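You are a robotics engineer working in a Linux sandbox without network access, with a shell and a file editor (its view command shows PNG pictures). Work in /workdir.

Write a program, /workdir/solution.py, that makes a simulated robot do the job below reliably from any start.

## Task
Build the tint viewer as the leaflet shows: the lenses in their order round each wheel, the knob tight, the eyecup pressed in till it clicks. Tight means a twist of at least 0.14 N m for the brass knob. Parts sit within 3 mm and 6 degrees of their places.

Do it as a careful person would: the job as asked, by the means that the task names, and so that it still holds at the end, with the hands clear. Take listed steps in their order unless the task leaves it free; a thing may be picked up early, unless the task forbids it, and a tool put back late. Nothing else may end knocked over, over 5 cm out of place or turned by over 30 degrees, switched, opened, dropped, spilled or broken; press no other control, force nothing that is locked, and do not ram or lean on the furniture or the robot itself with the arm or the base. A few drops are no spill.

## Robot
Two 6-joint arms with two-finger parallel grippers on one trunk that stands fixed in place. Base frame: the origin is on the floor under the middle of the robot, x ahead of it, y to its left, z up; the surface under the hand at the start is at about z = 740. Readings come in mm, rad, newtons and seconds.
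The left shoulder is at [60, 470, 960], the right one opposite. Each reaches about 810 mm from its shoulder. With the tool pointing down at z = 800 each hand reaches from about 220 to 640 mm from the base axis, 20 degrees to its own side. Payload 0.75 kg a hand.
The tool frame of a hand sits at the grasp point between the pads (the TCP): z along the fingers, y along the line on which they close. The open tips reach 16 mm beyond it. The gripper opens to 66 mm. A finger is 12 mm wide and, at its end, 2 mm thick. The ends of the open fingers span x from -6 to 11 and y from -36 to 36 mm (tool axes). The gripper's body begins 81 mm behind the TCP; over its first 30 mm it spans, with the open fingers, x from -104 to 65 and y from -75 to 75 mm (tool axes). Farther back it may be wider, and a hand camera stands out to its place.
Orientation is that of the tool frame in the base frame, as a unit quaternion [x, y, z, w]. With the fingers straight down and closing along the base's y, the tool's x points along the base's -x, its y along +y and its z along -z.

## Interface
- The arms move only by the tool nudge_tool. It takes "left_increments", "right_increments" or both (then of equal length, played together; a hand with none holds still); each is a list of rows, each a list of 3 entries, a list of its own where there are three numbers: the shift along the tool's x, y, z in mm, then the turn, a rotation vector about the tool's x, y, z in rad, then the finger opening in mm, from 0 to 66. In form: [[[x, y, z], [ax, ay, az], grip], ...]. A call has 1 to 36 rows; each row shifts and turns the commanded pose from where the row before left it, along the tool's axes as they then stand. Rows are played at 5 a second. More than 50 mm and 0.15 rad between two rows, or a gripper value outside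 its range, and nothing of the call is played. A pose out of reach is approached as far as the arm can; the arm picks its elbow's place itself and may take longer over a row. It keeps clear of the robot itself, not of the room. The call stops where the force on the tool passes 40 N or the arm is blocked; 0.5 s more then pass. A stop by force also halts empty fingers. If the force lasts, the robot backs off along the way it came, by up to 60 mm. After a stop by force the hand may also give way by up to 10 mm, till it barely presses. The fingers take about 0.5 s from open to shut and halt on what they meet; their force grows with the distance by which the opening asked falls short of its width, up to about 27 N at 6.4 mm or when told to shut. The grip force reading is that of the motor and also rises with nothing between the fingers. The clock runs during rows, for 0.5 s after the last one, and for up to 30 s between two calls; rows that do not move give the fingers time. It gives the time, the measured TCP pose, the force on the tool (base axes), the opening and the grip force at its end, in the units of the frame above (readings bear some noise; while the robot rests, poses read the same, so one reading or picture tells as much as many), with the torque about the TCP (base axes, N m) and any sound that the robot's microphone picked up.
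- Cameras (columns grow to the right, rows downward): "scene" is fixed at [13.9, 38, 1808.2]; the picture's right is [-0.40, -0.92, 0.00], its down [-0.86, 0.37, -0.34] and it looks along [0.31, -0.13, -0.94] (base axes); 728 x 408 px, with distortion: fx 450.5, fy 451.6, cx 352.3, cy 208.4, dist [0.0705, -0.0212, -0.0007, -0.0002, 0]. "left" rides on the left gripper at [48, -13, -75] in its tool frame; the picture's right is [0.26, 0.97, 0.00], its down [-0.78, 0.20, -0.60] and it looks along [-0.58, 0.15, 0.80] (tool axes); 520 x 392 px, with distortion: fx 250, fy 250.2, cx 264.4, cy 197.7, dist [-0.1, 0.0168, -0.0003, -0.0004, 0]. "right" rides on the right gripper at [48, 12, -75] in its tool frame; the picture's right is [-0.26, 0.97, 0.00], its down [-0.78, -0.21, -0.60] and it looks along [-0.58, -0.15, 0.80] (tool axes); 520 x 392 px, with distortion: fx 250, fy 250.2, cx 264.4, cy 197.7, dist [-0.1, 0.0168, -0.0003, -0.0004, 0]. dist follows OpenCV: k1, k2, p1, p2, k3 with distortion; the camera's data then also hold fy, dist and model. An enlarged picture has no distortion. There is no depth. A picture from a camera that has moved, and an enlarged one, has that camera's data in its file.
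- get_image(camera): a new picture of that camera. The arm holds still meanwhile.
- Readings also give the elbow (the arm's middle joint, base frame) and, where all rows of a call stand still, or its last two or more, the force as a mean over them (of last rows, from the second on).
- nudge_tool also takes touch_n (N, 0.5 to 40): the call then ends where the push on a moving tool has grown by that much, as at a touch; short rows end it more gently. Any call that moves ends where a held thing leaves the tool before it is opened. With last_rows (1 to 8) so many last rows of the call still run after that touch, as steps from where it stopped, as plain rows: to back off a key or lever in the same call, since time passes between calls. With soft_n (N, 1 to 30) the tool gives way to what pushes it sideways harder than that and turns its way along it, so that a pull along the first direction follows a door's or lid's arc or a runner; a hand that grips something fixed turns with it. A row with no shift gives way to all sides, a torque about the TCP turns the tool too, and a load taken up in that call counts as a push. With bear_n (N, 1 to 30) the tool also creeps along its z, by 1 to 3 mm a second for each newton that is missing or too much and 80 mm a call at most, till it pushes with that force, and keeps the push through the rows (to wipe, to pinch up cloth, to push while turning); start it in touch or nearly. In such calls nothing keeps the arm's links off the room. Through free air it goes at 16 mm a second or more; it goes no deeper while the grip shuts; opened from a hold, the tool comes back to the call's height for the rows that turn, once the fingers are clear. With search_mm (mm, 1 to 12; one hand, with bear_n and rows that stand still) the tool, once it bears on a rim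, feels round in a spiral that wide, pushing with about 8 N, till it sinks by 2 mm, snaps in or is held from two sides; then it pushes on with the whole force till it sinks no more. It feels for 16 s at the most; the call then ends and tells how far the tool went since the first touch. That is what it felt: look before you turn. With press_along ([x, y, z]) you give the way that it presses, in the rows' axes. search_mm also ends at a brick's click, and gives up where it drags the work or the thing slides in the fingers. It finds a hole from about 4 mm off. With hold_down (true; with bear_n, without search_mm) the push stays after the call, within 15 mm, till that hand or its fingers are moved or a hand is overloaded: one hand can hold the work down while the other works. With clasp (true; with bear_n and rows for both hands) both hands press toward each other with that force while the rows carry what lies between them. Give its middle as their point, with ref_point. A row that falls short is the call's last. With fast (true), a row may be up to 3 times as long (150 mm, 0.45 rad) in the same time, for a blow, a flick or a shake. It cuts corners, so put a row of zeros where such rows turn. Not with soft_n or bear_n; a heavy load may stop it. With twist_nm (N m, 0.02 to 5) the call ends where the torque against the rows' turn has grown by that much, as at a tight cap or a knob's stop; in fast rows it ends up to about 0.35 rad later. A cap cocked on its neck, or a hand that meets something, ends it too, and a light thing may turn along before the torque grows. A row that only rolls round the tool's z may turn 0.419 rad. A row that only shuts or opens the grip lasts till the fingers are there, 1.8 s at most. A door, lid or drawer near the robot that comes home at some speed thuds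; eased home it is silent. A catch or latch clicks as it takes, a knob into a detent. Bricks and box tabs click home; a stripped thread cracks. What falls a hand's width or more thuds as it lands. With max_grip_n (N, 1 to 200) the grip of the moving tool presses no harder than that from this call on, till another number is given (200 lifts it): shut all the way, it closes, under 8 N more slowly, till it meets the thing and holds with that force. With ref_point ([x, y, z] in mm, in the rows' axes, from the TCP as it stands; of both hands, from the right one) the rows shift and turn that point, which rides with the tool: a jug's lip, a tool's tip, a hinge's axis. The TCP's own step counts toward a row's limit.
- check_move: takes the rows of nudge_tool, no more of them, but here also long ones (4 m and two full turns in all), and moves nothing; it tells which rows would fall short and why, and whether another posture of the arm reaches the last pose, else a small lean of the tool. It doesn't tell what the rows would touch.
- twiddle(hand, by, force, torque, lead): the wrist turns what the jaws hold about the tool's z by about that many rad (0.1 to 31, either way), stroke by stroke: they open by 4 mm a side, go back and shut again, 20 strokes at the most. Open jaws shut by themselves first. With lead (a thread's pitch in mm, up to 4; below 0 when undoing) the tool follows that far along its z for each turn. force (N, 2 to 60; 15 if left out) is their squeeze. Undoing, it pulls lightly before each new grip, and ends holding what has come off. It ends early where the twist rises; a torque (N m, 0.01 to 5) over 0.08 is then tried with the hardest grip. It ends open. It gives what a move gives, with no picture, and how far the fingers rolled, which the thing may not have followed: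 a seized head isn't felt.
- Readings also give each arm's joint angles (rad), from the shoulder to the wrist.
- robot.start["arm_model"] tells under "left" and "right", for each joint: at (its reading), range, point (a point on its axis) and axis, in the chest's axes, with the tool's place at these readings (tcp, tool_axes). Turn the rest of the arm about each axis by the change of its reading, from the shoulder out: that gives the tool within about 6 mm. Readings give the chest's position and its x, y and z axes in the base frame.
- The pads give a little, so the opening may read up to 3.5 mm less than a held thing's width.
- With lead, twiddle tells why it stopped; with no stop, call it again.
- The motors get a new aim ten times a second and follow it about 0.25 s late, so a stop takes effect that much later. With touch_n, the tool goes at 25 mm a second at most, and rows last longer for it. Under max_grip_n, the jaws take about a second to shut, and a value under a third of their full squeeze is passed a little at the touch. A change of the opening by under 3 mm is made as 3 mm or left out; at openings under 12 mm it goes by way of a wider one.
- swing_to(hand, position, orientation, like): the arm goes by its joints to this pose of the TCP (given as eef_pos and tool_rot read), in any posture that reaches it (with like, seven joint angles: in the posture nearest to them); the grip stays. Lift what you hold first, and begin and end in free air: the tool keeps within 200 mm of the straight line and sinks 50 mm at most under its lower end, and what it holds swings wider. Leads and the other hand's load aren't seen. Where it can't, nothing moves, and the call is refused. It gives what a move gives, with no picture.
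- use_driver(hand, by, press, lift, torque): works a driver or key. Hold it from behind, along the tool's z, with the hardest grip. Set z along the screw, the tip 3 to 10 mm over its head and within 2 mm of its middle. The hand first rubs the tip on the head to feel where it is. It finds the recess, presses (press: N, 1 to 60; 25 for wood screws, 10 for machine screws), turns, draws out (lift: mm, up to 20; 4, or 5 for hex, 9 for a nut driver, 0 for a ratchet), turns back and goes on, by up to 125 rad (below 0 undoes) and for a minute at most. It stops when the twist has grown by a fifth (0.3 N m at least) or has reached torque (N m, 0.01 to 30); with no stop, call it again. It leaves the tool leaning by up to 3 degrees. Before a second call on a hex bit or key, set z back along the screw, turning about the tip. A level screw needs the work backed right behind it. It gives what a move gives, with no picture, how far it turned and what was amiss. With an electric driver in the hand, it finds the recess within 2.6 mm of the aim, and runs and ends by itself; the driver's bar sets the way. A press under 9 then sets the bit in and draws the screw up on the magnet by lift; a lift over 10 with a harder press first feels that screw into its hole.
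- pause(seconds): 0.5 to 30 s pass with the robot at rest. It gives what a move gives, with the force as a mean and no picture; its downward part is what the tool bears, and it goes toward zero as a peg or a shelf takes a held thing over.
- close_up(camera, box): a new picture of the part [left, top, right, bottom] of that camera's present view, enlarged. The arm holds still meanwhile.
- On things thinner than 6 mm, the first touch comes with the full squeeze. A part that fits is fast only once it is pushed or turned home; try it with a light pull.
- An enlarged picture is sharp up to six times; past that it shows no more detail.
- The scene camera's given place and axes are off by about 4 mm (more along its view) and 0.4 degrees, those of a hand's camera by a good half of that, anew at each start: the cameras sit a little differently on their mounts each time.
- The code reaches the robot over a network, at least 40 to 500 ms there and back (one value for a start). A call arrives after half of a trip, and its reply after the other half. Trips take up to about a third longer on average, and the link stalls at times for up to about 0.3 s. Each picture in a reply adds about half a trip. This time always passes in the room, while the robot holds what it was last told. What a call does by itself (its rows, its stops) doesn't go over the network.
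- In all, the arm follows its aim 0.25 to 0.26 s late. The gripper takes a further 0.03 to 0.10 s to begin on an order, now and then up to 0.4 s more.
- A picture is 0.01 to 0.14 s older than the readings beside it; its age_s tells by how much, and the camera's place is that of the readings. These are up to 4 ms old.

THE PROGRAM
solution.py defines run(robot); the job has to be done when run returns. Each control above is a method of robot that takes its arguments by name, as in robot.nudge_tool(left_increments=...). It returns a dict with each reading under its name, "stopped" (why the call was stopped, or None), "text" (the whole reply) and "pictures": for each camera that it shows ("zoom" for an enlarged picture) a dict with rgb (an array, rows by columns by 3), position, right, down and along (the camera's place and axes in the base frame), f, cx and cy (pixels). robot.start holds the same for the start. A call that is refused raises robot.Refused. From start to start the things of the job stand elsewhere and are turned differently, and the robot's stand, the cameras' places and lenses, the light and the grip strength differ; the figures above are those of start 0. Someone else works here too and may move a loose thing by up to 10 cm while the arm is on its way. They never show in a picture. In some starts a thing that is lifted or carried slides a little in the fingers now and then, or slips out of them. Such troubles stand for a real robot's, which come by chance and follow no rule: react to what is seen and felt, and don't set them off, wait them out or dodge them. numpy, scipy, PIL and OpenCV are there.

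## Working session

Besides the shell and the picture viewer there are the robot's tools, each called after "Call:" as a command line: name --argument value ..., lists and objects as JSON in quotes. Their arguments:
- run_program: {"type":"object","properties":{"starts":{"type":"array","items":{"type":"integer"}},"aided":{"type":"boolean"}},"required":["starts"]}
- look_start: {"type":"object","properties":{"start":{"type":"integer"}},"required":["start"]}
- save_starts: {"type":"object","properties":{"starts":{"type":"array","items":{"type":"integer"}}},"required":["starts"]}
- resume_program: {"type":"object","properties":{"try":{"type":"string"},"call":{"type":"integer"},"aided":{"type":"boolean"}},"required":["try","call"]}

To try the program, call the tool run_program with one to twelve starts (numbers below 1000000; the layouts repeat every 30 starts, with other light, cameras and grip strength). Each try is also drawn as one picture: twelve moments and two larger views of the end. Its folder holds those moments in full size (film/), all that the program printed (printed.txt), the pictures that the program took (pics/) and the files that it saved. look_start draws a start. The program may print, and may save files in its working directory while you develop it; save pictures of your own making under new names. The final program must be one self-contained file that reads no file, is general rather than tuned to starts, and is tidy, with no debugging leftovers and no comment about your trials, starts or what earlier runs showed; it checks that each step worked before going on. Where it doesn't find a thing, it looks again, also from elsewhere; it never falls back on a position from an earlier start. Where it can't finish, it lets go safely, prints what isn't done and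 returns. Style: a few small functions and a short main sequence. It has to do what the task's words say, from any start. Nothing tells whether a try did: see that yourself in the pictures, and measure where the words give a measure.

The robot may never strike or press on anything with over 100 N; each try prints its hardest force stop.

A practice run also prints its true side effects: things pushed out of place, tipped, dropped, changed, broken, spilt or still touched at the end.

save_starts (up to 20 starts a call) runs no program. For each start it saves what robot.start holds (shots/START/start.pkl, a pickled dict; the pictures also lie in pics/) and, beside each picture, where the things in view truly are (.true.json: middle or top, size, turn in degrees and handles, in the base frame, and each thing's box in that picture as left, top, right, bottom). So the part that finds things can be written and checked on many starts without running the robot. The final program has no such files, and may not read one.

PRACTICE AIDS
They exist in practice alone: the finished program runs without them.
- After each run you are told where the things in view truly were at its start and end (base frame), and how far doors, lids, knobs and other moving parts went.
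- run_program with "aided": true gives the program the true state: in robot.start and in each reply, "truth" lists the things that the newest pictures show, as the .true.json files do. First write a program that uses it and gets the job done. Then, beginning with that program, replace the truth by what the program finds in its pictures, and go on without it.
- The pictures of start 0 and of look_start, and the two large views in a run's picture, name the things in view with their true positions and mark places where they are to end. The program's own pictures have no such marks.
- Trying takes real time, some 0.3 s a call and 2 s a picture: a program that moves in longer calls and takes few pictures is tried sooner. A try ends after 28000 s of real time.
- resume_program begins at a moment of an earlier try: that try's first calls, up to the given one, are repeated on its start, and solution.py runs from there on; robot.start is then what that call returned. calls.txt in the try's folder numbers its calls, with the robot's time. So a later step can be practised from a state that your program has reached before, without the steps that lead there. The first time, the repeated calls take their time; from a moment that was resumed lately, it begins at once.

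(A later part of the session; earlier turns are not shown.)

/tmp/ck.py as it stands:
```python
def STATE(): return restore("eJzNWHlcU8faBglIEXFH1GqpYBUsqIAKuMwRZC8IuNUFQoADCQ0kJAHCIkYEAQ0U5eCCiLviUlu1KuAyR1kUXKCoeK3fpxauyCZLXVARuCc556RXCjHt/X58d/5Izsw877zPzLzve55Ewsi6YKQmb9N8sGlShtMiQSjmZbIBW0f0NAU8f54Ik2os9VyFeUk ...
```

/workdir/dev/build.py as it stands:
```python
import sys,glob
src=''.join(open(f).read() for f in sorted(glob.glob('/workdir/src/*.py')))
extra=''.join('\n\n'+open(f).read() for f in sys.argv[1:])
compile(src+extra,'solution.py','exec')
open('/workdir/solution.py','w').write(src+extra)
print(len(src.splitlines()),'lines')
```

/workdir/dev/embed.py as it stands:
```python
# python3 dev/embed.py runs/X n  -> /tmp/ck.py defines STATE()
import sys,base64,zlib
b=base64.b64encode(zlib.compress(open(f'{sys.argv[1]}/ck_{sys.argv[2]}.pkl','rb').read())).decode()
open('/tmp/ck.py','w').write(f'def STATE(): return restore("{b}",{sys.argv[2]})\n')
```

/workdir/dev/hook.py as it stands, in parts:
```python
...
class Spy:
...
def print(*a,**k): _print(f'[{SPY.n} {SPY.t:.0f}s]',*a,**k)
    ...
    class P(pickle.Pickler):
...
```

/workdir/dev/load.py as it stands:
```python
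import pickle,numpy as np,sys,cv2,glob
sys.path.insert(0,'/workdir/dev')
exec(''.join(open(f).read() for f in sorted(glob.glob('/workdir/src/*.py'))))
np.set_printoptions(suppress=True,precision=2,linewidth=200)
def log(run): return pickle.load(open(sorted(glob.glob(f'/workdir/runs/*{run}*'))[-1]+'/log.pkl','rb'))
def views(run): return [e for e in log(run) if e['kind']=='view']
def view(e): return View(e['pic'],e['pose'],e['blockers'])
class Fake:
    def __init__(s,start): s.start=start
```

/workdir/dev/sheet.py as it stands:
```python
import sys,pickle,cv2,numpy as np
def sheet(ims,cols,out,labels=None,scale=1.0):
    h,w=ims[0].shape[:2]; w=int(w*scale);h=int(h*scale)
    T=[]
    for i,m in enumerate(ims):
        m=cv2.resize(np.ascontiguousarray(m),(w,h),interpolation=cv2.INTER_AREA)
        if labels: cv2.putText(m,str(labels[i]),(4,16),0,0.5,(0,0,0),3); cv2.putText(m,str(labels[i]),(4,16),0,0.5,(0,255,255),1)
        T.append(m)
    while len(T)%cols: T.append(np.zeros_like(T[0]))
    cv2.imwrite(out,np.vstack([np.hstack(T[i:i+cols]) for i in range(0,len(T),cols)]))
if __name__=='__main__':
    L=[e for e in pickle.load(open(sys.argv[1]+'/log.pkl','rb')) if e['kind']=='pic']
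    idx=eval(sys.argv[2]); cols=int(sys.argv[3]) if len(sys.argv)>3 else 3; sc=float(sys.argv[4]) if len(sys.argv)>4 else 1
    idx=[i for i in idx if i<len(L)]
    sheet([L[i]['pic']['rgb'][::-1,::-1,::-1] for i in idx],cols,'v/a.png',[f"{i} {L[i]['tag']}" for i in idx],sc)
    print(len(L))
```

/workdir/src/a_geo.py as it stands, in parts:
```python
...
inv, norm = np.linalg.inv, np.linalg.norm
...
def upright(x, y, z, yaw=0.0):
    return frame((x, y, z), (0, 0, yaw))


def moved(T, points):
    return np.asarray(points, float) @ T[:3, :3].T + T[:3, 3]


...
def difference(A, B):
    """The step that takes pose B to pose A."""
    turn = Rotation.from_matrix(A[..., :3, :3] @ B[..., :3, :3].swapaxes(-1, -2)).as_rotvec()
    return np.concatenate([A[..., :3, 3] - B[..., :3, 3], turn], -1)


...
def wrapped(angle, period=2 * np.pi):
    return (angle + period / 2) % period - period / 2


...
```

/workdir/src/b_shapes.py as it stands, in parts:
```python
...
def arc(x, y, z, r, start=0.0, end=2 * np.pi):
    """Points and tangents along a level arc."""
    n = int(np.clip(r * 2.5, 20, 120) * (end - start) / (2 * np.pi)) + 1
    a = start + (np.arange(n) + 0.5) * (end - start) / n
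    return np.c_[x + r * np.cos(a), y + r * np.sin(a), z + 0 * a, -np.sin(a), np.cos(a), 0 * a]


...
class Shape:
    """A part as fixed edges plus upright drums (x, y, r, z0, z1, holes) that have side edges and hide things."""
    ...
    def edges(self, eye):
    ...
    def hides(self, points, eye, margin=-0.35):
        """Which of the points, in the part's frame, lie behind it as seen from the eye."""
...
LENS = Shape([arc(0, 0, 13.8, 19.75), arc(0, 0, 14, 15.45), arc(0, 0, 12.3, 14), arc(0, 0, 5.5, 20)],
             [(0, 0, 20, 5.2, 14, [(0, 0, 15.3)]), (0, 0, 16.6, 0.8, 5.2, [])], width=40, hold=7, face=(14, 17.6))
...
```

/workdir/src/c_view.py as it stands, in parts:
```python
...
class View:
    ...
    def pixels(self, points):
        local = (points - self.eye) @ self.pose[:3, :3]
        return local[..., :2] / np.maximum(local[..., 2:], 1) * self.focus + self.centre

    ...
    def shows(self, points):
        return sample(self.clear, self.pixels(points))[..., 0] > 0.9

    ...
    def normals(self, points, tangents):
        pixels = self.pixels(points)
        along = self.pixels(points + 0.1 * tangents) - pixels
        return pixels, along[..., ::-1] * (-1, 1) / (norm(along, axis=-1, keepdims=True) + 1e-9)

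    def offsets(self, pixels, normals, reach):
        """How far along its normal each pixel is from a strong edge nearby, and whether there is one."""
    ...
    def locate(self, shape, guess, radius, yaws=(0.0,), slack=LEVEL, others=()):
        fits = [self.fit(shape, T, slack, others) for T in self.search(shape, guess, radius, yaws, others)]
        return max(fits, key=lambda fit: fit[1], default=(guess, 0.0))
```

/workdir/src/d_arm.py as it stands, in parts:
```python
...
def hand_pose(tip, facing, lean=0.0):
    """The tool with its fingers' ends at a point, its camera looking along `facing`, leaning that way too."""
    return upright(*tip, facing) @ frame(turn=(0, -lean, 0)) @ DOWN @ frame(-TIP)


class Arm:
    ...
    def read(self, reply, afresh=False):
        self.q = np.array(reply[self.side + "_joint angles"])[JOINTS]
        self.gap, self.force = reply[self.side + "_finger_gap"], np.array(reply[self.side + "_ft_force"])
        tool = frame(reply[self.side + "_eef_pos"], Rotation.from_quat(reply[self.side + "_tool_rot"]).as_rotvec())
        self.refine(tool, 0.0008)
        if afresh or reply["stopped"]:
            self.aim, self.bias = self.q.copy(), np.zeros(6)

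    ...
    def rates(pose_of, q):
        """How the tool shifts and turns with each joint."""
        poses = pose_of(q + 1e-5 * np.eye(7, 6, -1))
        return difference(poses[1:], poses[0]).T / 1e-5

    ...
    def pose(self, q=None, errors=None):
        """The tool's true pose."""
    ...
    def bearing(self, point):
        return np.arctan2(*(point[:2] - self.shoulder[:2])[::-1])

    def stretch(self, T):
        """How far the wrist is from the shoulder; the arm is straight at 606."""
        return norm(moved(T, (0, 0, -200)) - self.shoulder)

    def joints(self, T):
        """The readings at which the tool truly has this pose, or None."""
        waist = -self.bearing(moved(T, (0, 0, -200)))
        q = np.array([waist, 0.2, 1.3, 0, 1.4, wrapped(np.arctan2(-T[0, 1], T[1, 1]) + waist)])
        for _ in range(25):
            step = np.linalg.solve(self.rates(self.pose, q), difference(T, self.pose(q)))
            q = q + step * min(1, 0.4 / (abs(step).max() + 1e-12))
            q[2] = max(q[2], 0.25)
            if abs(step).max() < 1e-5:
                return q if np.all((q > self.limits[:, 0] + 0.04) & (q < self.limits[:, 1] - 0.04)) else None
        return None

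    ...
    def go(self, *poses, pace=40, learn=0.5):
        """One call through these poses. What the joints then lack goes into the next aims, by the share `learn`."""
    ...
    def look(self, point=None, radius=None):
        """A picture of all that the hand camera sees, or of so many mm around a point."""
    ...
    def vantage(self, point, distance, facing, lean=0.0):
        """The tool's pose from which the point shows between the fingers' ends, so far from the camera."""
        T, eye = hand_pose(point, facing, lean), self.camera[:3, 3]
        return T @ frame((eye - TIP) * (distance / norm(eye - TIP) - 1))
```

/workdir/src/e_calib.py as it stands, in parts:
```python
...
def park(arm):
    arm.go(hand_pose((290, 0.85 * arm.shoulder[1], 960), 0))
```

Call:
run_program --starts '[0,17]' --aided true

```text
start 0: the program ran to its end; ended at 120 s after 73 calls; force stops 0; side effects: none; picture: runs/015_start0/film.png
truly, at the start (base frame, mm): tint viewer base middle [463.0, -158.0, 787.0], turned -91.0 degrees; white spacer middle [289.0, 34.0, 755.0], turned -90.0 degrees; white spacer middle [359.0, 34.0, 755.0], turned -90.0 degrees; white spacer middle [289.0, -294.0, 755.0], turned -90.0 degrees; lens wheel middle [483.0, 180.0, 754.0], turned -90.0 degrees; red tint lens middle [357.0, -424.0, 752.0], turned -90.0 degrees; orange tint lens middle [271.0, 295.0, 747.0], turned -6.0 degrees; yellow tint lens middle [287.0, -356.0, 752.0], turned -90.0 degrees; green tint lens middle [357.0, 96.0, 752.0], turned -90.0 degrees; brown tint lens middle [287.0, 164.0, 752.0], turned -90.0 degrees; grey tint lens middle [413.0, -291.0, 752.0], turned -158.0 degrees; lens wheel middle [483.0, -440.0, 754.0], turned -90.0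 degrees; blue tint lens middle [357.0, 232.0, 752.0], turned -90.0 degrees; teal tint lens middle [269.0, -550.0, 749.0], turned 10.0 degrees; cream tint lens middle [357.0, 164.0, 752.0], turned -90.0 degrees; pink tint lens middle [356.0, -497.0, 752.0], turned -91.0 degrees
truly, at the end (base frame, mm): tint viewer base middle [463.0, -158.0, 787.0], turned -91.0 degrees; white spacer middle [289.0, 34.0, 755.0], turned -90.0 degrees; white spacer middle [359.0, 34.0, 755.0], turned -90.0 degrees; white spacer middle [289.0, -294.0, 755.0], turned -90.0 degrees; lens wheel middle [483.0, 180.0, 754.0], turned -90.0 degrees; red tint lens middle [357.0, -424.0, 752.0], turned -90.0 degrees; orange tint lens middle [271.0, 295.0, 747.0], turned -6.0 degrees; yellow tint lens middle [287.0, -356.0, 752.0], turned -90.0 degrees; green tint lens middle [357.0, 96.0, 752.0], turned -90.0 degrees; brown tint lens middle [287.0, 164.0, 752.0], turned -90.0 degrees; grey tint lens middle [413.0, -291.0, 752.0], turned -158.0 degrees; lens wheel middle [483.0, -440.0, 754.0], turned -90.0 degrees; blue tint lens middle [357.0, 232.0, 752.0], turned -90.0 degrees; teal tint lens middle [269.0, -550.0, 749.0], turned 10.0 degrees; cream tint lens middle [357.0, 164.0, 752.0], turned -90.0 degrees; pink tint lens middle [356.0, -497.0, 752.0], turned -91.0 degrees
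.48, 0.34] [363.4 166.6 745. ] tilt 2 [248. 249. 227.]
[42 68s] lens wide 0.64 [0.63, 0.36, 0.5, 0.48] [363.9  98.2 745.2] tilt 0 [133. 205. 133.]
[43 68s] lens wide 0.72 [0.75, 0.35, 0.45, 0.31] [362.3 234.3 745.3] tilt 1 [109. 145. 248.]
[44 68s] lens wide 0.53 [0.61, 0.35, 0.5, 0.17] [275.4 296.9 739. ] tilt 1 [249. 192. 144.]
[45 68s] knob wide 0.50 [0.56, 0.32, 0.69, 0.49] [294.6  97.6 757.4] tilt 11 [176. 156. 127.]
[46 68s] knob wide 0.55 [0.53, 0.31, 0.73, 0.42] [293.6 166.  758.3] tilt 16 [172. 146. 117.]
[47 68s] spacer wide 0.81 [0.2, 0.9, 0.36, 0.13] [296.3  35.8 752.8] tilt 2 [255. 255. 255.]
[48 68s] bridge wide 0.82 [0.62] [504.5  38.1 753.5] tilt 1 [ 98. 160. 239.]
[50 81s] tray 0.7 [-0.17 -0.7   0.2 ] 0.36220760549222836
[51 81s] spacer wide 0.81 [0.17, 0.92, 0.42, 0.12] [366.6  36.3 751.1] tilt 2 [250. 252. 245.]
[52 81s] spacer wide 0.42 [0.28, 0.44, 0.29, 0.26] [650.1   8.8 750.9] tilt 9 [139. 142. 129.]
[53 81s] knob wide 0.48 [0.27, 0.32, 0.39, 0.26] [660.    8.6 744.8] tilt 3 [141. 144. 133.]
[56 94s] tray 0.65 [-2.01 -1.61 -2.89] 0.4227686150503611
[57 94s] lens wide 0.73 [0.61, 0.36, 0.51, 0.39] [ 366.2 -423.3  744.4] tilt 0 [238. 101.  97.]
[58 94s] knob wide 0.66 [0.53, 0.44, 0.7, 0.45] [ 296.7 -423.7  757.6] tilt 14 [ 87.  56. 102.]
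[59 94s] knob wide 0.72 [0.66, 0.38, 0.73, 0.58] [ 294.8 -355.3  757.4] tilt 5 [162. 134.  40.]
[60 94s] spacer wide 0.53 [0.3, 0.49, 0.46, 0.21] [ 277.1 -533.4  775.8] tilt 9 [20. 92. 84.]
[61 94s] lens wide 0.79 [0.59, 0.37, 0.4, 0.26] [ 366.1 -496.7  743.4] tilt 2 [254. 186. 213.]
[62 94s] eyecup wide 0.46 [0.34, 0.4, 0.41, 0.54] [ 497.8 -293.3  734. ] tilt 1 [84. 79. 75.]
[63 94s] lens wide 0.67 [0.66, 0.45, 0.56, 0.31] [ 424.8 -288.4  738.5] tilt 4 [207. 204. 197.]
[64 94s] spacer wide 0.82 [0.26, 0.94, 0.41, 0.18] [ 296.9 -293.9  752.7] tilt 2 [247. 252. 254.]
[65 94s] knob wide 0.49 [0.34, 0.56, 0.88, 0.29] [ 367.1 -293.3  748.6] tilt 1 [254. 254. 234.]
[66 94s] lens wide 0.48 [0.7, 0.51, 0.43, 0.24] [ 278.4 -547.2  743.7] tilt 8 [ 45. 173. 159.]
[68 108s] tray 0.76 [-3.46 -2.31 -0.65] 0.40160272370446276
[69 108s] spacer wide 0.42 [0.26, 0.29, 0.27, 0.23] [ 662.6 -304.6  742.4] tilt 5 [68. 67. 64.]
[70 108s] spacer wide 0.42 [0.3, 0.45, 0.38, 0.32] [673.4 -74.4 737. ] tilt 2 [145. 141. 130.]
[71 108s] spacer wide 0.48 [0.24, 0.32, 0.28, 0.22] [ 665.4 -305.8  747.8] tilt 1 [63. 61. 57.]
[72 108s] bridge wide 0.46 [0.2] [ 656.5 -295.6  748.2] tilt 2 [63. 61. 58.]
[73 120s] real 129 s, cpu 45 s

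start 17: the program ran to its end; ended at 122 s after 73 calls; force stops 0; side effects: none; picture: runs/015_start17/film.png
truly, at the start (base frame, mm): tint viewer base middle [495.0, -15.0, 787.0], turned 82.0 degrees; white spacer middle [389.0, 134.0, 755.0], turned -90.0 degrees; white spacer middle [459.0, 134.0, 755.0], turned -90.0 degrees; white spacer middle [388.0, -203.0, 755.0], turned -89.0 degrees; lens wheel middle [583.0, 280.0, 754.0], turned -90.0 degrees; red tint lens middle [457.0, -332.0, 752.0], turned -89.0 degrees; orange tint lens middle [386.0, 392.0, 749.0], turned -145.0 degrees; yellow tint lens middle [386.0, -265.0, 752.0], turned -89.0 degrees; green tint lens middle [457.0, 196.0, 752.0], turned -90.0 degrees; brown tint lens middle [379.0, 279.0, 752.0], turned -162.0 degrees; grey tint lens middle [458.0, -400.0, 752.0], turned -89.0 degrees; lens wheel middle [583.0, -347.0, 754.0], turned -89.0 degrees; blue tint lens middle [457.0, 332.0, 752.0], turned -90.0 degrees; teal tint lens middle [388.0, -401.0, 752.0], turned -89.0 degrees; cream tint lens middle [457.0, 264.0, 752.0], turned -90.0 degrees; pink tint lens middle [456.0, -264.0, 752.0], turned -89.0 degrees
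truly, at the end (base frame, mm): tint viewer base middle [495.0, -15.0, 787.0], turned 82.0 degrees; white spacer middle [389.0, 134.0, 755.0], turned -90.0 degrees; white spacer middle [459.0, 134.0, 755.0], turned -90.0 degrees; white spacer middle [388.0, -203.0, 755.0], turned -89.0 degrees; lens wheel middle [583.0, 280.0, 754.0], turned -90.0 degrees; red tint lens middle [457.0, -332.0, 752.0], turned -89.0 degrees; orange tint lens middle [386.0, 392.0, 749.0], turned -145.0 degrees; yellow tint lens middle [386.0, -265.0, 752.0], turned -89.0 degrees; green tint lens middle [457.0, 196.0, 752.0], turned -90.0 degrees; brown tint lens middle [379.0, 279.0, 752.0], turned -162.0 degrees; grey tint lens middle [458.0, -400.0, 752.0], turned -89.0 degrees; lens wheel middle [583.0, -347.0, 754.0], turned -89.0 degrees; blue tint lens middle [457.0, 332.0, 752.0], turned -90.0 degrees; teal tint lens middle [388.0, -401.0, 752.0], turned -89.0 degrees; cream tint lens middle [457.0, 264.0, 752.0], turned -90.0 degrees; pink tint lens middle [456.0, -264.0, 752.0], turned -89.0 degrees
0.6 744.7] tilt 2 [241. 239. 208.]
[42 69s] lens wide 0.60 [0.62, 0.32, 0.43, 0.43] [463.  192.3 745. ] tilt 0 [122. 188. 132.]
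[43 69s] lens wide 0.77 [0.72, 0.35, 0.48, 0.32] [463.5 328.3 745.4] tilt 1 [ 90. 126. 228.]
[44 69s] lens wide 0.64 [0.59, 0.41, 0.48, 0.41] [393.7 191.6 744.5] tilt 5 [143. 142. 142.]
[45 69s] lens wide 0.52 [0.61, 0.37, 0.47, 0.18] [393.5 388.4 740.6] tilt 7 [248. 175. 137.]
[46 69s] knob wide 0.63 [0.56, 0.3, 0.69, 0.42] [386.2 276.6 757.1] tilt 19 [139. 121. 100.]
[47 69s] spacer wide 0.83 [0.24, 0.91, 0.37, 0.14] [394.6 130.7 752.4] tilt 2 [255. 255. 255.]
[48 69s] spacer wide 0.74 [0.28, 0.86, 0.51, 0.22] [464.5 130.4 751.9] tilt 2 [255. 255. 253.]
[49 69s] bridge wide 0.82 [0.63] [602.9 129.8 753.3] tilt 1 [ 79. 135. 213.]
[51 82s] tray 0.57 [-2.74  0.65 -1.62] 0.500364214840113
[52 82s] spacer wide 0.43 [0.28, 0.37, 0.37, 0.29] [737.4 -51.2 753. ] tilt 8 [101.  89.  86.]
[55 95s] tray 0.72 [ 0.8  -1.91 -0.19] 0.24412253148850496
[56 95s] lens wide 0.64 [0.7, 0.34, 0.48, 0.42] [ 458.8 -338.   745.1] tilt 0 [234. 101. 101.]
[57 95s] knob wide 0.71 [0.68, 0.39, 0.78, 0.44] [ 387.9 -269.9  756.8] tilt 5 [182. 152.  48.]
[58 95s] knob wide 0.68 [0.56, 0.36, 0.72, 0.45] [ 389.3 -339.   758.5] tilt 17 [ 85.  56. 106.]
[59 95s] lens wide 0.66 [0.75, 0.4, 0.58, 0.48] [ 458.8 -269.8  743.6] tilt 1 [255. 198. 228.]
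[60 95s] lens wide 0.75 [0.7, 0.4, 0.49, 0.36] [ 389.2 -406.7  744.9] tilt 2 [ 72. 197. 188.]
[61 95s] spacer wide 0.40 [0.3, 0.46, 0.39, 0.44] [ 590.4 -208.6  756.3] tilt 11 [17. 14. 11.]
[62 95s] lens wide 0.46 [0.55, 0.38, 0.53, 0.32] [ 459.4 -406.5  744.4] tilt 2 [171. 169. 168.]
[63 95s] spacer wide 0.84 [0.23, 0.9, 0.32, 0.14] [ 390.  -208.4  752.8] tilt 2 [255. 255. 252.]
[64 95s] knob wide 0.42 [0.23, 0.27, 0.38, 0.27] [ 577.1 -215.8  745.8] tilt 8 [33. 26. 19.]
[66 109s] tray 0.67 [ 1.38 -2.38  0.35] 0.20043084538784836
[67 109s] knob wide 0.46 [0.37, 0.49, 0.51, 0.45] [ 600.9 -205.2  732.1] tilt 0 [18. 14.  9.]
[68 109s] knob wide 0.53 [0.35, 0.56, 0.9, 0.17] [ 504.8 -210.9  749. ] tilt 0 [255. 255. 160.]
[69 109s] spacer wide 0.54 [0.2, 0.29, 0.26, 0.2] [ 737.4 -153.4  745.3] tilt 2 [59. 59. 58.]
[70 109s] spacer wide 0.46 [0.25, 0.32, 0.27, 0.24] [ 714.8 -143.9  757.5] tilt 1 [66. 65. 66.]
[71 109s] knob wide 0.54 [0.24, 0.29, 0.35, 0.22] [ 717.8 -153.8  754.6] tilt 4 [ 54.  74. 120.]
[72 109s] eyecup wide 0.56 [0.32, 0.24, 0.34, 0.59] [ 591.3 -208.6  733.6] tilt 1 [72. 70. 69.]
[73 122s] real 130 s, cpu 44 s
```

```bash
cd /workdir && python3 dev/show.py 015_start0 "c[41,42,45,46,48,58,59,62,63,65,66,47]" 4 0.8 raw
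```

```text
48
```

View /workdir/v/a.png

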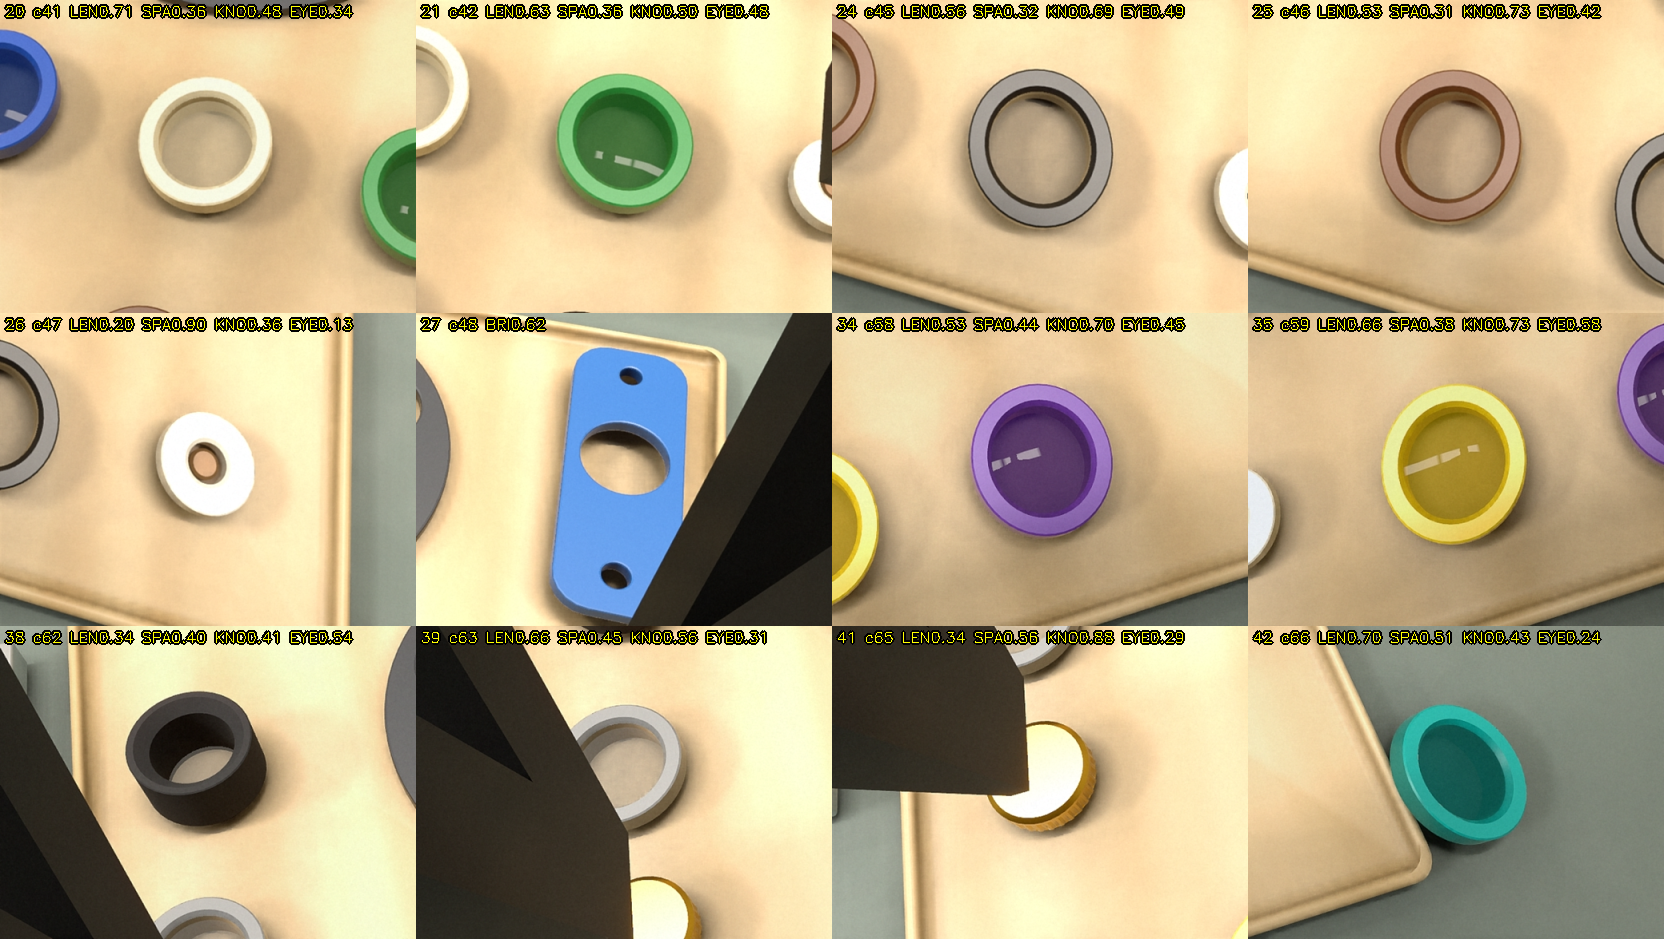

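```bash
cd /workdir && ls runs/015_start0 | head -20; cat dev/meas.py | head -40; python3 dev/embed.py runs/015_start0 $(ls runs/015_start0 | grep ck_ | sed 's/ck_//;s/.pkl//') && cat > /tmp/test.py <<'E'
def test(robot):
    arms,cal,base,wheels=STATE()
    for a in arms: a.robot=robot
    L,R=arms
    for arm,name,p,r in((R,'eyecup',(491,-294,762),32),(R,'knob',(367,-294,757),22),(R,'lens',(366,-423,755),26),(L,'bridge',(490,37,757),75)):
        p=np.array(p,float)
        for turn,lean in((0,0),(1.2,0.2),(-1.2,0.3),(0.3,-0.35),(-0.4,.45)):
            arm.go(arm.vantage(p,230 if name=='bridge' else 190,arm.bearing(p)+turn,lean));v=arm.look(p,r);v.rec['tag']=name
        park(arm)
E
python3 dev/build.py dev/hook.py /tmp/ck.py /tmp/test.py; grep -n checkpoint runs/015_start0/printed.txt
```

```text
calls.txt
ck_38.pkl
film
film.png
log.pkl
pics
printed.txt
solution.py
# dev: measure dimensions by edge fitting with free parameters
import numpy as np, cv2, pickle
from scipy.spatial.transform import Rotation as Rot
from scipy.optimize import least_squares
np.set_printoptions(suppress=True,precision=2,linewidth=200)
def pics(run): return [e for e in pickle.load(open(run+'/log.pkl','rb')) if e['kind']=='pic']
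class V:
    def __init__(s,P):
        s.P=P; s.rgb=P['rgb']; s.img=cv2.GaussianBlur(np.sqrt(P['rgb'].astype(np.float32)+4)*16,(0,0),0.7)
        s.c=np.array(P['position']); s.M=Rot.from_matrix(np.array([P['right'],P['down'],P['along']]).T).as_matrix()
        s.f=np.array([P['f'],P.get('fy',P['f'])]); s.o=np.array([P['cx'],P['cy']]); s.k=P.get('dist',np.zeros(5))
    def proj(s,X):
        v=(X-s.c)@s.M; x=v[...,:2]/v[...,2:]; r2=(x*x).sum(-1,keepdims=True); k=s.k
        a,b=x[...,:1],x[...,1:]
        x=x*(1+k[0]*r2+k[1]*r2*r2)+np.concatenate([2*k[2]*a*b+k[3]*(r2+2*a*a),k[2]*(r2+2*b*b)+2*k[3]*a*b],-1)
        return x*s.f+s.o
    def ray(s,uv):
        K=np.array([[s.f[0],0,s.o[0]],[0,s.f[1],s.o[1]],[0,0,1]])
        x=cv2.undistortPoints(np.array(uv,float).reshape(-1,1,2),K,np.array(s.k,float)).reshape(-1,2)
        return np.c_[x,np.ones(len(x))]@s.M.T
    def hit(s,uv,z):
        d=s.ray(uv); return s.c+d*((z-s.c[2])/d[:,2])[:,None]
    def edges(s,u,n,r):
        o=np.arange(-r-1,r+1.01,0.5); t=np.c_[-n[:,1],n[:,0]]
        pr=0
        for a in(-1.5,0,1.5):
            g=(u[:,None]+n[:,None]*o[None,:,None]+a*t[:,None]).astype(np.float32)
            pr=pr+cv2.remap(s.img,g[...,0],g[...,1],cv2.INTER_LINEAR,borderMode=cv2.BORDER_REPLICATE)/3
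        d=np.linalg.norm(pr[:,2:]-pr[:,:-2],axis=2); o=o[1:-1]
        w=np.sqrt(d[:,1:-1])*np.exp(-0.5*(o[1:-1]/r)**2)*((d[:,1:-1]>=d[:,2:])&(d[:,1:-1]>=d[:,:-2]))
        i=w.argmax(1)+1; k=np.arange(len(u)); a,b,c=d[k,i-1],d[k,i],d[k,i+1]
        off=o[i]+0.5*np.clip(0.5*(a-c)/np.minimum(a-2*b+c,-1e-6),-1,1)
        ok=(w.max(1)>0)&(b>2.5)&(u[:,0]>2)&(u[:,1]>2)&(u[:,0]<s.img.shape[1]-3)&(u[:,1]<s.img.shape[0]-3)
        return off,ok
def circ(x,y,z,r,a0=0,a1=360,n=48):
    a=np.radians(np.linspace(a0,a1,n,endpoint=False)); P=np.c_[x+r*np.cos(a),y+r*np.sin(a),z+0*a]; return P,np.c_[-np.sin(a),np.cos(a),0*a]
def seg(a,b,n=20):
    a=np.array(a,float);b=np.array(b,float);t=np.linspace(0.05,0.95,n)[:,None];return a+(b-a)*t,np.tile((b-a)/np.linalg.norm(b-a),(n,1))
def side(x,y,r,z0,z1,eye,n=12):
    d=eye[:2]-[x,y];L=np.linalg.norm(d);a=np.arctan2(d[1],d[0]);b=np.arccos(min(1,r/L))
616 lines
3:[38 65s] checkpoint cal
```

Call:
resume_program --try "015_start0" --call 38

```text
start 0: the program ran to its end; ended at 67 s after 2 calls; force stops 0; side effects: none; picture: runs/016_start0/film.png
truly, at the start (base frame, mm): tint viewer base middle [463.0, -158.0, 787.0], turned -91.0 degrees; white spacer middle [289.0, 34.0, 755.0], turned -90.0 degrees; white spacer middle [359.0, 34.0, 755.0], turned -90.0 degrees; white spacer middle [289.0, -294.0, 755.0], turned -90.0 degrees; lens wheel middle [483.0, 180.0, 754.0], turned -90.0 degrees; red tint lens middle [357.0, -424.0, 752.0], turned -90.0 degrees; orange tint lens middle [271.0, 295.0, 747.0], turned -6.0 degrees; yellow tint lens middle [287.0, -356.0, 752.0], turned -90.0 degrees; green tint lens middle [357.0, 96.0, 752.0], turned -90.0 degrees; brown tint lens middle [287.0, 164.0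, 752.0], turned -90.0 degrees; grey tint lens middle [413.0, -291.0, 752.0], turned -158.0 degrees; lens wheel middle [483.0, -440.0, 754.0], turned -90.0 degrees; blue tint lens middle [357.0, 232.0, 752.0], turned -90.0 degrees; teal tint lens middle [269.0, -550.0, 749.0], turned 10.0 degrees; cream tint lens middle [357.0, 164.0, 752.0], turned -90.0 degrees; pink tint lens middle [356.0, -497.0, 752.0], turned -91.0 degrees
truly, at the end (base frame, mm): tint viewer base middle [463.0, -158.0, 787.0], turned -91.0 degrees; white spacer middle [289.0, 34.0, 755.0], turned -90.0 degrees; white spacer middle [359.0, 34.0, 755.0], turned -90.0 degrees; white spacer middle [289.0, -294.0, 755.0], turned -90.0 degrees; lens wheel middle [483.0, 180.0, 754.0], turned -90.0 degrees; red tint lens middle [357.0, -424.0, 752.0], turned -90.0 degrees; orange tint lens middle [271.0, 295.0, 747.0], turned -6.0 degrees; yellow tint lens middle [287.0, -356.0, 752.0], turned -90.0 degrees; green tint lens middle [357.0, 96.0, 752.0], turned -90.0 degrees; brown tint lens middle [287.0, 164.0, 752.0], turned -90.0 degrees; grey tint lens middle [413.0, -291.0, 752.0], turned -158.0 degrees; lens wheel middle [483.0, -440.0, 754.0], turned -90.0 degrees; blue tint lens middle [357.0, 232.0, 752.0], turned -90.0 degrees; teal tint lens middle [269.0, -550.0, 749.0], turned 10.0 degrees; cream tint lens middle [357.0, 164.0, 752.0], turned -90.0 degrees; pink tint lens middle [356.0, -497.0, 752.0], turned -91.0 degrees
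Traceback (most recent call last):
  File "solution.py", line 652, in run
    try: (globals().get('test') or _run)(SPY)
         ~~~~~~~~~~~~~~~~~~~~~~~~~~~~~~~^^^^^
  File "solution.py", line 685, in test
    arm.go(arm.vantage(p,230 if name=='bridge' else 190,arm.bearing(p)+turn,lean));v=arm.look(p,r);v.rec['tag']=name
    ~~~~~~^^^^^^^^^^^^^^^^^^^^^^^^^^^^^^^^^^^^^^^^^^^^^^^^^^^^^^^^^^^^^^^^^^^^^^^^
  File "solution.py", line 449, in go
    for goal in map(self.need, poses):
                ~~~^^^^^^^^^^^^^^^^^^
  File "solution.py", line 416, in need
    raise Unfinished(f"the {self.side} arm cannot reach {T[:3, 3].round()}")
<run_path>.Unfinished: the right arm cannot reach [ 482. -348.  851.]

[40 67s] real 2 s, cpu 0 s
```

```bash
cd /workdir && cat >> dev/load.py <<'E'
def state(run,n=None):
    d=sorted(glob.glob(f'/workdir/runs/*{run}*'))[-1];f=sorted(glob.glob(d+'/ck_*.pkl'),key=lambda f:int(f.split('ck_')[1][:-4]))[0] if n is None else f'{d}/ck_{n}.pkl'
    class U(pickle.Unpickler):
        def persistent_load(s,i): return None if i=='SPY' else globals()[i[1:]]
    return U(open(f,'rb')).load()
E
python3 - <<'E'
exec(open('/workdir/dev/load.py').read())
arms,cal,base,wheels=state('015_start0');a=arms[1]
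print(a.limits.T,a.errors[:12])
p=np.array([491,-294,762.]);T=a.vantage(p,190,a.bearing(p)+1.2,.2);print(T,a.stretch(T))
waist = -a.bearing(moved(T, (0, 0, -200)))
q = np.array([waist, 0.2, 1.3, 0, 1.4, wrapped(np.arctan2(-T[0, 1], T[1, 1]) + waist)])
for _ in range(8):
    step = np.linalg.solve(a.rates(a.pose, q), difference(T, a.pose(q)));q = q + step * min(1, 0.4 / (abs(step).max() + 1e-12));print(q,abs(step).max())
E
```

```text
[[-3.05 -1.82  0.03 -3.05 -1.83 -3.05]
 [ 3.05  1.22  3.11  3.05  2.2   3.05]] [-0.01 -0.   -0.    0.03 -0.04  0.07 -0.    0.    0.   -0.    0.    0.  ]
[[   0.02   -1.     -0.    482.  ]
 [  -0.98   -0.02    0.2  -348.42]
 [  -0.2     0.     -0.98  850.52]
 [   0.      0.      0.      1.  ]] 439.0190725818824
[-0.12  0.18  1.4  -0.07  1.35  1.8 ] 3.8099243603204225
[-0.05  0.19  1.46 -0.13  1.33  2.2 ] 3.4259401047995772
[ 0.02  0.22  1.49 -0.17  1.34  2.6 ] 2.940249378713223
[ 0.07  0.26  1.51 -0.16  1.36  3.  ] 2.412787230889006
[ 0.11  0.31  1.52 -0.13  1.37  3.4 ] 1.892972829197037
[ 0.14  0.37  1.53 -0.05  1.35  3.8 ] 1.4040034231911669
[0.16 0.41 1.58 0.06 1.28 4.2 ] 0.9444621840735021
[0.18 0.43 1.67 0.18 1.11 4.6 ] 0.5070165536462924
```

```bash
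cd /workdir && python3 - <<'E'
p='/workdir/src/d_arm.py';s=open(p).read()
s=s.replace('''        waist = -self.bearing(moved(T, (0, 0, -200)))
        q = np.array([waist, 0.2, 1.3, 0, 1.4, wrapped(np.arctan2(-T[0, 1], T[1, 1]) + waist)])
''','''        bearing, facing = self.bearing(moved(T, (0, 0, -200))), np.arctan2(-T[0, 1], T[1, 1])
        signs = np.sign(self.axes[:, 2])
        q = np.array([signs[0] * bearing, 0.2, 1.3, 0, 1.4, signs[5] * wrapped(facing - bearing)])
''')
open(p,'w').write(s)
E
python3 - <<'E'
exec(open('/workdir/dev/load.py').read())
import time
arms,cal,base,wheels=state('015_start0')
for a in arms:
    print(a.axes[:,2]);bad=0;n=0;t=time.time()
    for x,y in((300,0),(450,-200),(300,-550),(250,-300),(560,-400)):
        y*=-np.sign(a.shoulder[1])
        for f in np.arange(-3,3,.5):
            for l in(0,.3,.6):
                T=hand_pose((x,y,760),f,l)
                if a.stretch(T)<588:
                    n+=1
                    if a.joints(T) is None: bad+=1;print(x,y,f,l,round(wrapped(f-a.bearing(T[:3,3])),2),round(a.stretch(T)))
    print(n,bad,(time.time()-t)/n)
E
python3 dev/build.py dev/hook.py /tmp/ck.py /tmp/test.py
```

```text
[-1.    0.    0.   -0.11 -0.    1.  ]
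300 -0.0 2.0 0 3.1 525
450 200.0 2.5 0 3.11 471
450 200.0 2.5 0.3 3.11 535
300 550.0 -3.0 0 2.96 250
300 550.0 -3.0 0.3 2.96 313
300 550.0 -3.0 0.6 2.97 371
300 550.0 0.0 0.6 -0.33 146
300 550.0 0.5 0.6 0.18 139
250 300.0 -1.0 0.6 -0.28 145
250 300.0 -0.5 0.6 0.24 143
250 300.0 2.0 0.6 2.74 368
250 300.0 2.5 0.3 -3.05 316
250 300.0 2.5 0.6 -3.06 374
171 13 0.0024564461401331496
[ 1.    0.    0.   -0.01 -0.   -1.  ]
300 0.0 -2.0 0 -3.1 525
450 -200.0 -2.5 0 -3.11 471
450 -200.0 -2.5 0.3 -3.11 535
300 -550.0 -0.5 0.6 -0.18 139
300 -550.0 0.0 0.6 0.33 146
300 -550.0 2.5 0.3 2.82 311
300 -550.0 2.5 0.6 2.83 369
250 -300.0 -2.5 0 3.05 252
250 -300.0 -2.5 0.3 3.05 316
250 -300.0 -2.5 0.6 3.06 374
250 -300.0 1.0 0.6 0.28 145
560 -400.0 -3.0 0 -3.14 502
560 -400.0 -3.0 0.3 -3.14 566
170 13 0.002394415350521312
617 lines
```

Call:
resume_program --try "015_start0" --call 38

```text
start 0: the program ran to its end; ended at 137 s after 39 calls; force stops 0; side effects: none; picture: runs/017_start0/film.png
truly, at the start (base frame, mm): tint viewer base middle [463.0, -158.0, 787.0], turned -91.0 degrees; white spacer middle [289.0, 34.0, 755.0], turned -90.0 degrees; white spacer middle [359.0, 34.0, 755.0], turned -90.0 degrees; white spacer middle [289.0, -294.0, 755.0], turned -90.0 degrees; lens wheel middle [483.0, 180.0, 754.0], turned -90.0 degrees; red tint lens middle [357.0, -424.0, 752.0], turned -90.0 degrees; orange tint lens middle [271.0, 295.0, 747.0], turned -6.0 degrees; yellow tint lens middle [287.0, -356.0, 752.0], turned -90.0 degrees; green tint lens middle [357.0, 96.0, 752.0], turned -90.0 degrees; brown tint lens middle [287.0, 164.0, 752.0], turned -90.0 degrees; grey tint lens middle [413.0, -291.0, 752.0], turned -158.0 degrees; lens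 wheel middle [483.0, -440.0, 754.0], turned -90.0 degrees; blue tint lens middle [357.0, 232.0, 752.0], turned -90.0 degrees; teal tint lens middle [269.0, -550.0, 749.0], turned 10.0 degrees; cream tint lens middle [357.0, 164.0, 752.0], turned -90.0 degrees; pink tint lens middle [356.0, -497.0, 752.0], turned -91.0 degrees
truly, at the end (base frame, mm): tint viewer base middle [463.0, -158.0, 787.0], turned -91.0 degrees; white spacer middle [289.0, 34.0, 755.0], turned -90.0 degrees; white spacer middle [359.0, 34.0, 755.0], turned -90.0 degrees; white spacer middle [289.0, -294.0, 755.0], turned -90.0 degrees; lens wheel middle [483.0, 180.0, 754.0], turned -90.0 degrees; red tint lens middle [357.0, -424.0, 752.0], turned -90.0 degrees; orange tint lens middle [271.0, 295.0, 747.0], turned -6.0 degrees; yellow tint lens middle [287.0, -356.0, 752.0], turned -90.0 degrees; green tint lens middle [357.0, 96.0, 752.0], turned -90.0 degrees; brown tint lens middle [287.0, 164.0, 752.0], turned -90.0 degrees; grey tint lens middle [413.0, -291.0, 752.0], turned -158.0 degrees; lens wheel middle [483.0, -440.0, 754.0], turned -90.0 degrees; blue tint lens middle [357.0, 232.0, 752.0], turned -90.0 degrees; teal tint lens middle [269.0, -550.0, 749.0], turned 10.0 degrees; cream tint lens middle [357.0, 164.0, 752.0], turned -90.0 degrees; pink tint lens middle [356.0, -497.0, 752.0], turned -91.0 degrees
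Traceback (most recent call last):
  File "solution.py", line 653, in run
    try: (globals().get('test') or _run)(SPY)
         ~~~~~~~~~~~~~~~~~~~~~~~~~~~~~~~^^^^^
  File "solution.py", line 686, in test
    arm.go(arm.vantage(p,230 if name=='bridge' else 190,arm.bearing(p)+turn,lean));v=arm.look(p,r);v.rec['tag']=name
    ~~~~~~^^^^^^^^^^^^^^^^^^^^^^^^^^^^^^^^^^^^^^^^^^^^^^^^^^^^^^^^^^^^^^^^^^^^^^^^
  File "solution.py", line 450, in go
    for goal in map(self.need, poses):
                ~~~^^^^^^^^^^^^^^^^^^
  File "solution.py", line 417, in need
    raise Unfinished(f"the {self.side} arm cannot reach {T[:3, 3].round()}")
<run_path>.Unfinished: the left arm cannot reach [478.  26. 897.]

[77 137s] real 49 s, cpu 1 s
```

```bash
cd /workdir && python3 dev/show.py 017_start0 "[0,2,3,4,5,7,8,9,10,12,13,14,15,16,17,18]" 4 0.8 raw
```

```text
18
```

View /workdir/v/a.png

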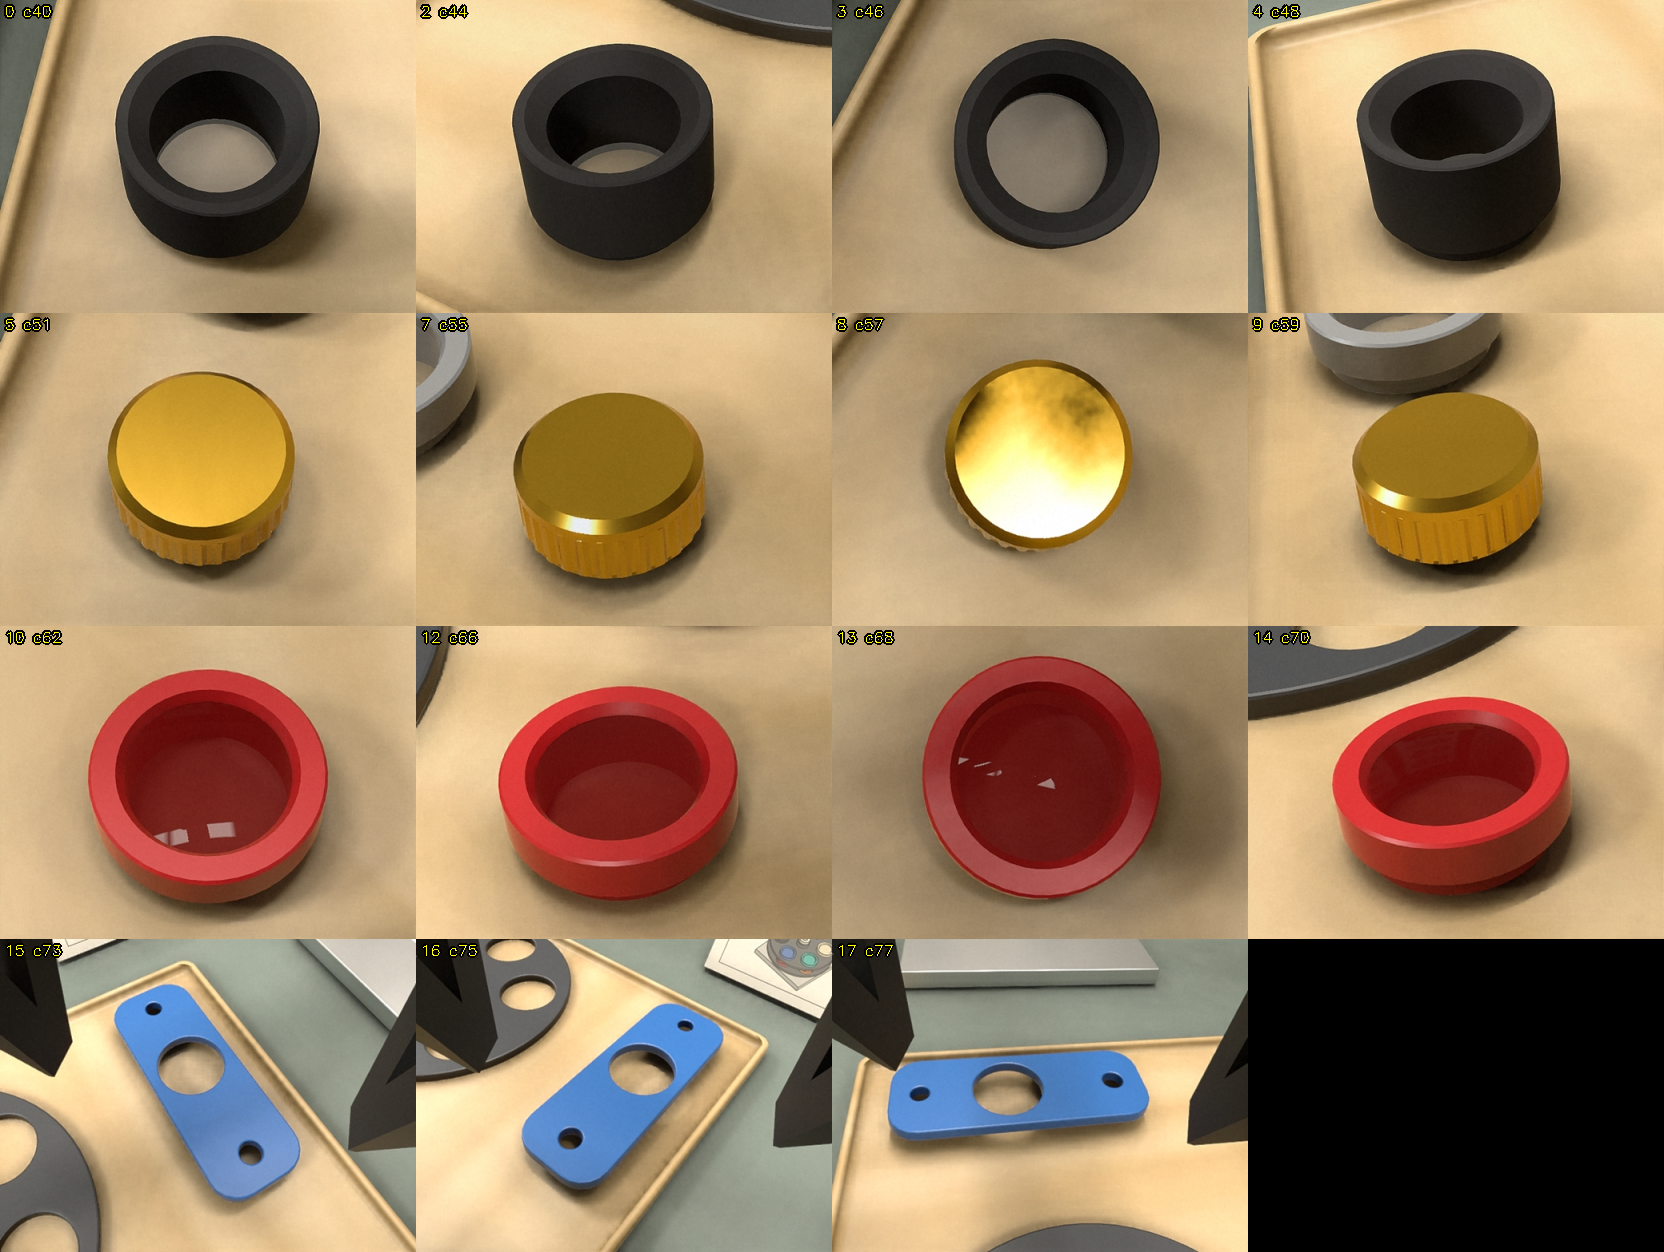

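```bash
cd /workdir && cat > dev/rings.py <<'E'
exec(open('/workdir/dev/load.py').read())
def rings(V,R,drums,T0,iters=4,rad=8):
    R=[list(r) for r in R]
    for it in range(iters):
        sh=Shape([arc(0,0,z,r) for z,r in R],drums(R))
        F=[v.locate(sh,T0,rad,slack=np.array([9,9,.05 if it<9 else 2,.003,.003,.1])) for v in V]
        for k,(z,r) in enumerate(R):
            A=[];b=[];tot=0
            for v,(T,q) in zip(V,F):
                e=arc(0,0,z,r);eye=moved(inv(T),v.eye);e=e[~sh.hides(e[:,:3],eye)];P=moved(T,e[:,:3]);s=v.shows(P) if len(P) else []
                e=e[s];P=P[s]
                if not len(P):continue
                px,n=v.normals(P,e[:,3:]@T[:3,:3].T);o,f=v.offsets(px,n,5 if it<2 else 3);tot+=len(P)
                rad_=np.c_[e[:,:2]/r,0*e[:,0]]@T[:3,:3].T
                J=np.c_[((v.pixels(P+[0,0,.01])-px)*n).sum(1),((v.pixels(P+.01*rad_)-px)*n).sum(1)]/.01
                A.append(J[f]);b.append(o[f])
            A=np.vstack(A);b=np.concatenate(b);x=np.zeros(2)
            for j in range(10):
                w=1/(1+((b-A@x)/.7)**2);x=np.linalg.solve(A.T@(A*w[:,None])+np.eye(2)*20,A.T@(w*b))
            R[k]=[z+x[0],r+x[1]]
            if it==iters-1:print('  z %.2f r %.2f  n %d agree %.2f'%(*R[k],tot,(abs(b-A@x)<1).sum()/tot))
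    print(' q',[round(float(q),2) for T,q in F]);print(np.array([T[:3,3] for T,q in F]).T)
    return sh,F
E
python3 - <<'E'
exec(open('/workdir/dev/rings.py').read())
W=views('017_start0')
def draw(V,sh,F,ims):
    for v,(T,q) in zip(V,F):
        im=np.ascontiguousarray(v.rgb[:,:,::-1])
        for u in v.pixels(v.edges(sh,T)[0]):cv2.circle(im,(int(u[0]*16),int(u[1]*16)),14,(0,255,0),-1,16,4)
        ims.append(im[::-1,::-1])
ims=[]
print('eyecup');V=[view(e) for e in W[0:5]]
sh,F=rings(V,[(27,21),(28,18.5),(25,14.2),(5.3,21),(2,14)],lambda R:[(0,0,21,5.2,27,[(0,0,14)]),(0,0,17,.8,5.2,[(0,0,14)])],upright(491,-294,745),6);draw(V[:1]+V[2:],sh,F[:1]+F[2:],ims)
print('knob');V=[view(e) for e in W[5:10]]
sh,F=rings(V,[(12,13.5),(10.5,15),(0,14.7)],lambda R:[(0,0,15,0,10.6,[])],upright(367,-294,751));draw(V[:1]+V[2:],sh,F[:1]+F[2:],ims)
print('lens');V=[view(e) for e in W[10:15]]
sh,F=rings(V,[(13.8,19.75),(14,15.45),(12.3,14),(5.5,20)],lambda R:LENS.drums,upright(366,-423,745));draw(V[:1]+V[2:],sh,F[:1]+F[2:],ims)
from sheet import sheet
sheet(ims,4,'v/a.png',['']*12,.8)
E
```

```text
eyecupTraceback (most recent call last):
  File "<stdin>", line 10, in <module>
  File "<string>", line 17, in rings
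    return _nx.concatenate(arrs, 0, dtype=dtype, casting=casting)
           ~~~~~~~~~~~~~~~^^^^^^^^^^^^^^^^^^^^^^^^^^^^^^^^^^^^^^^
ValueError: need at least one array to concatenate
```

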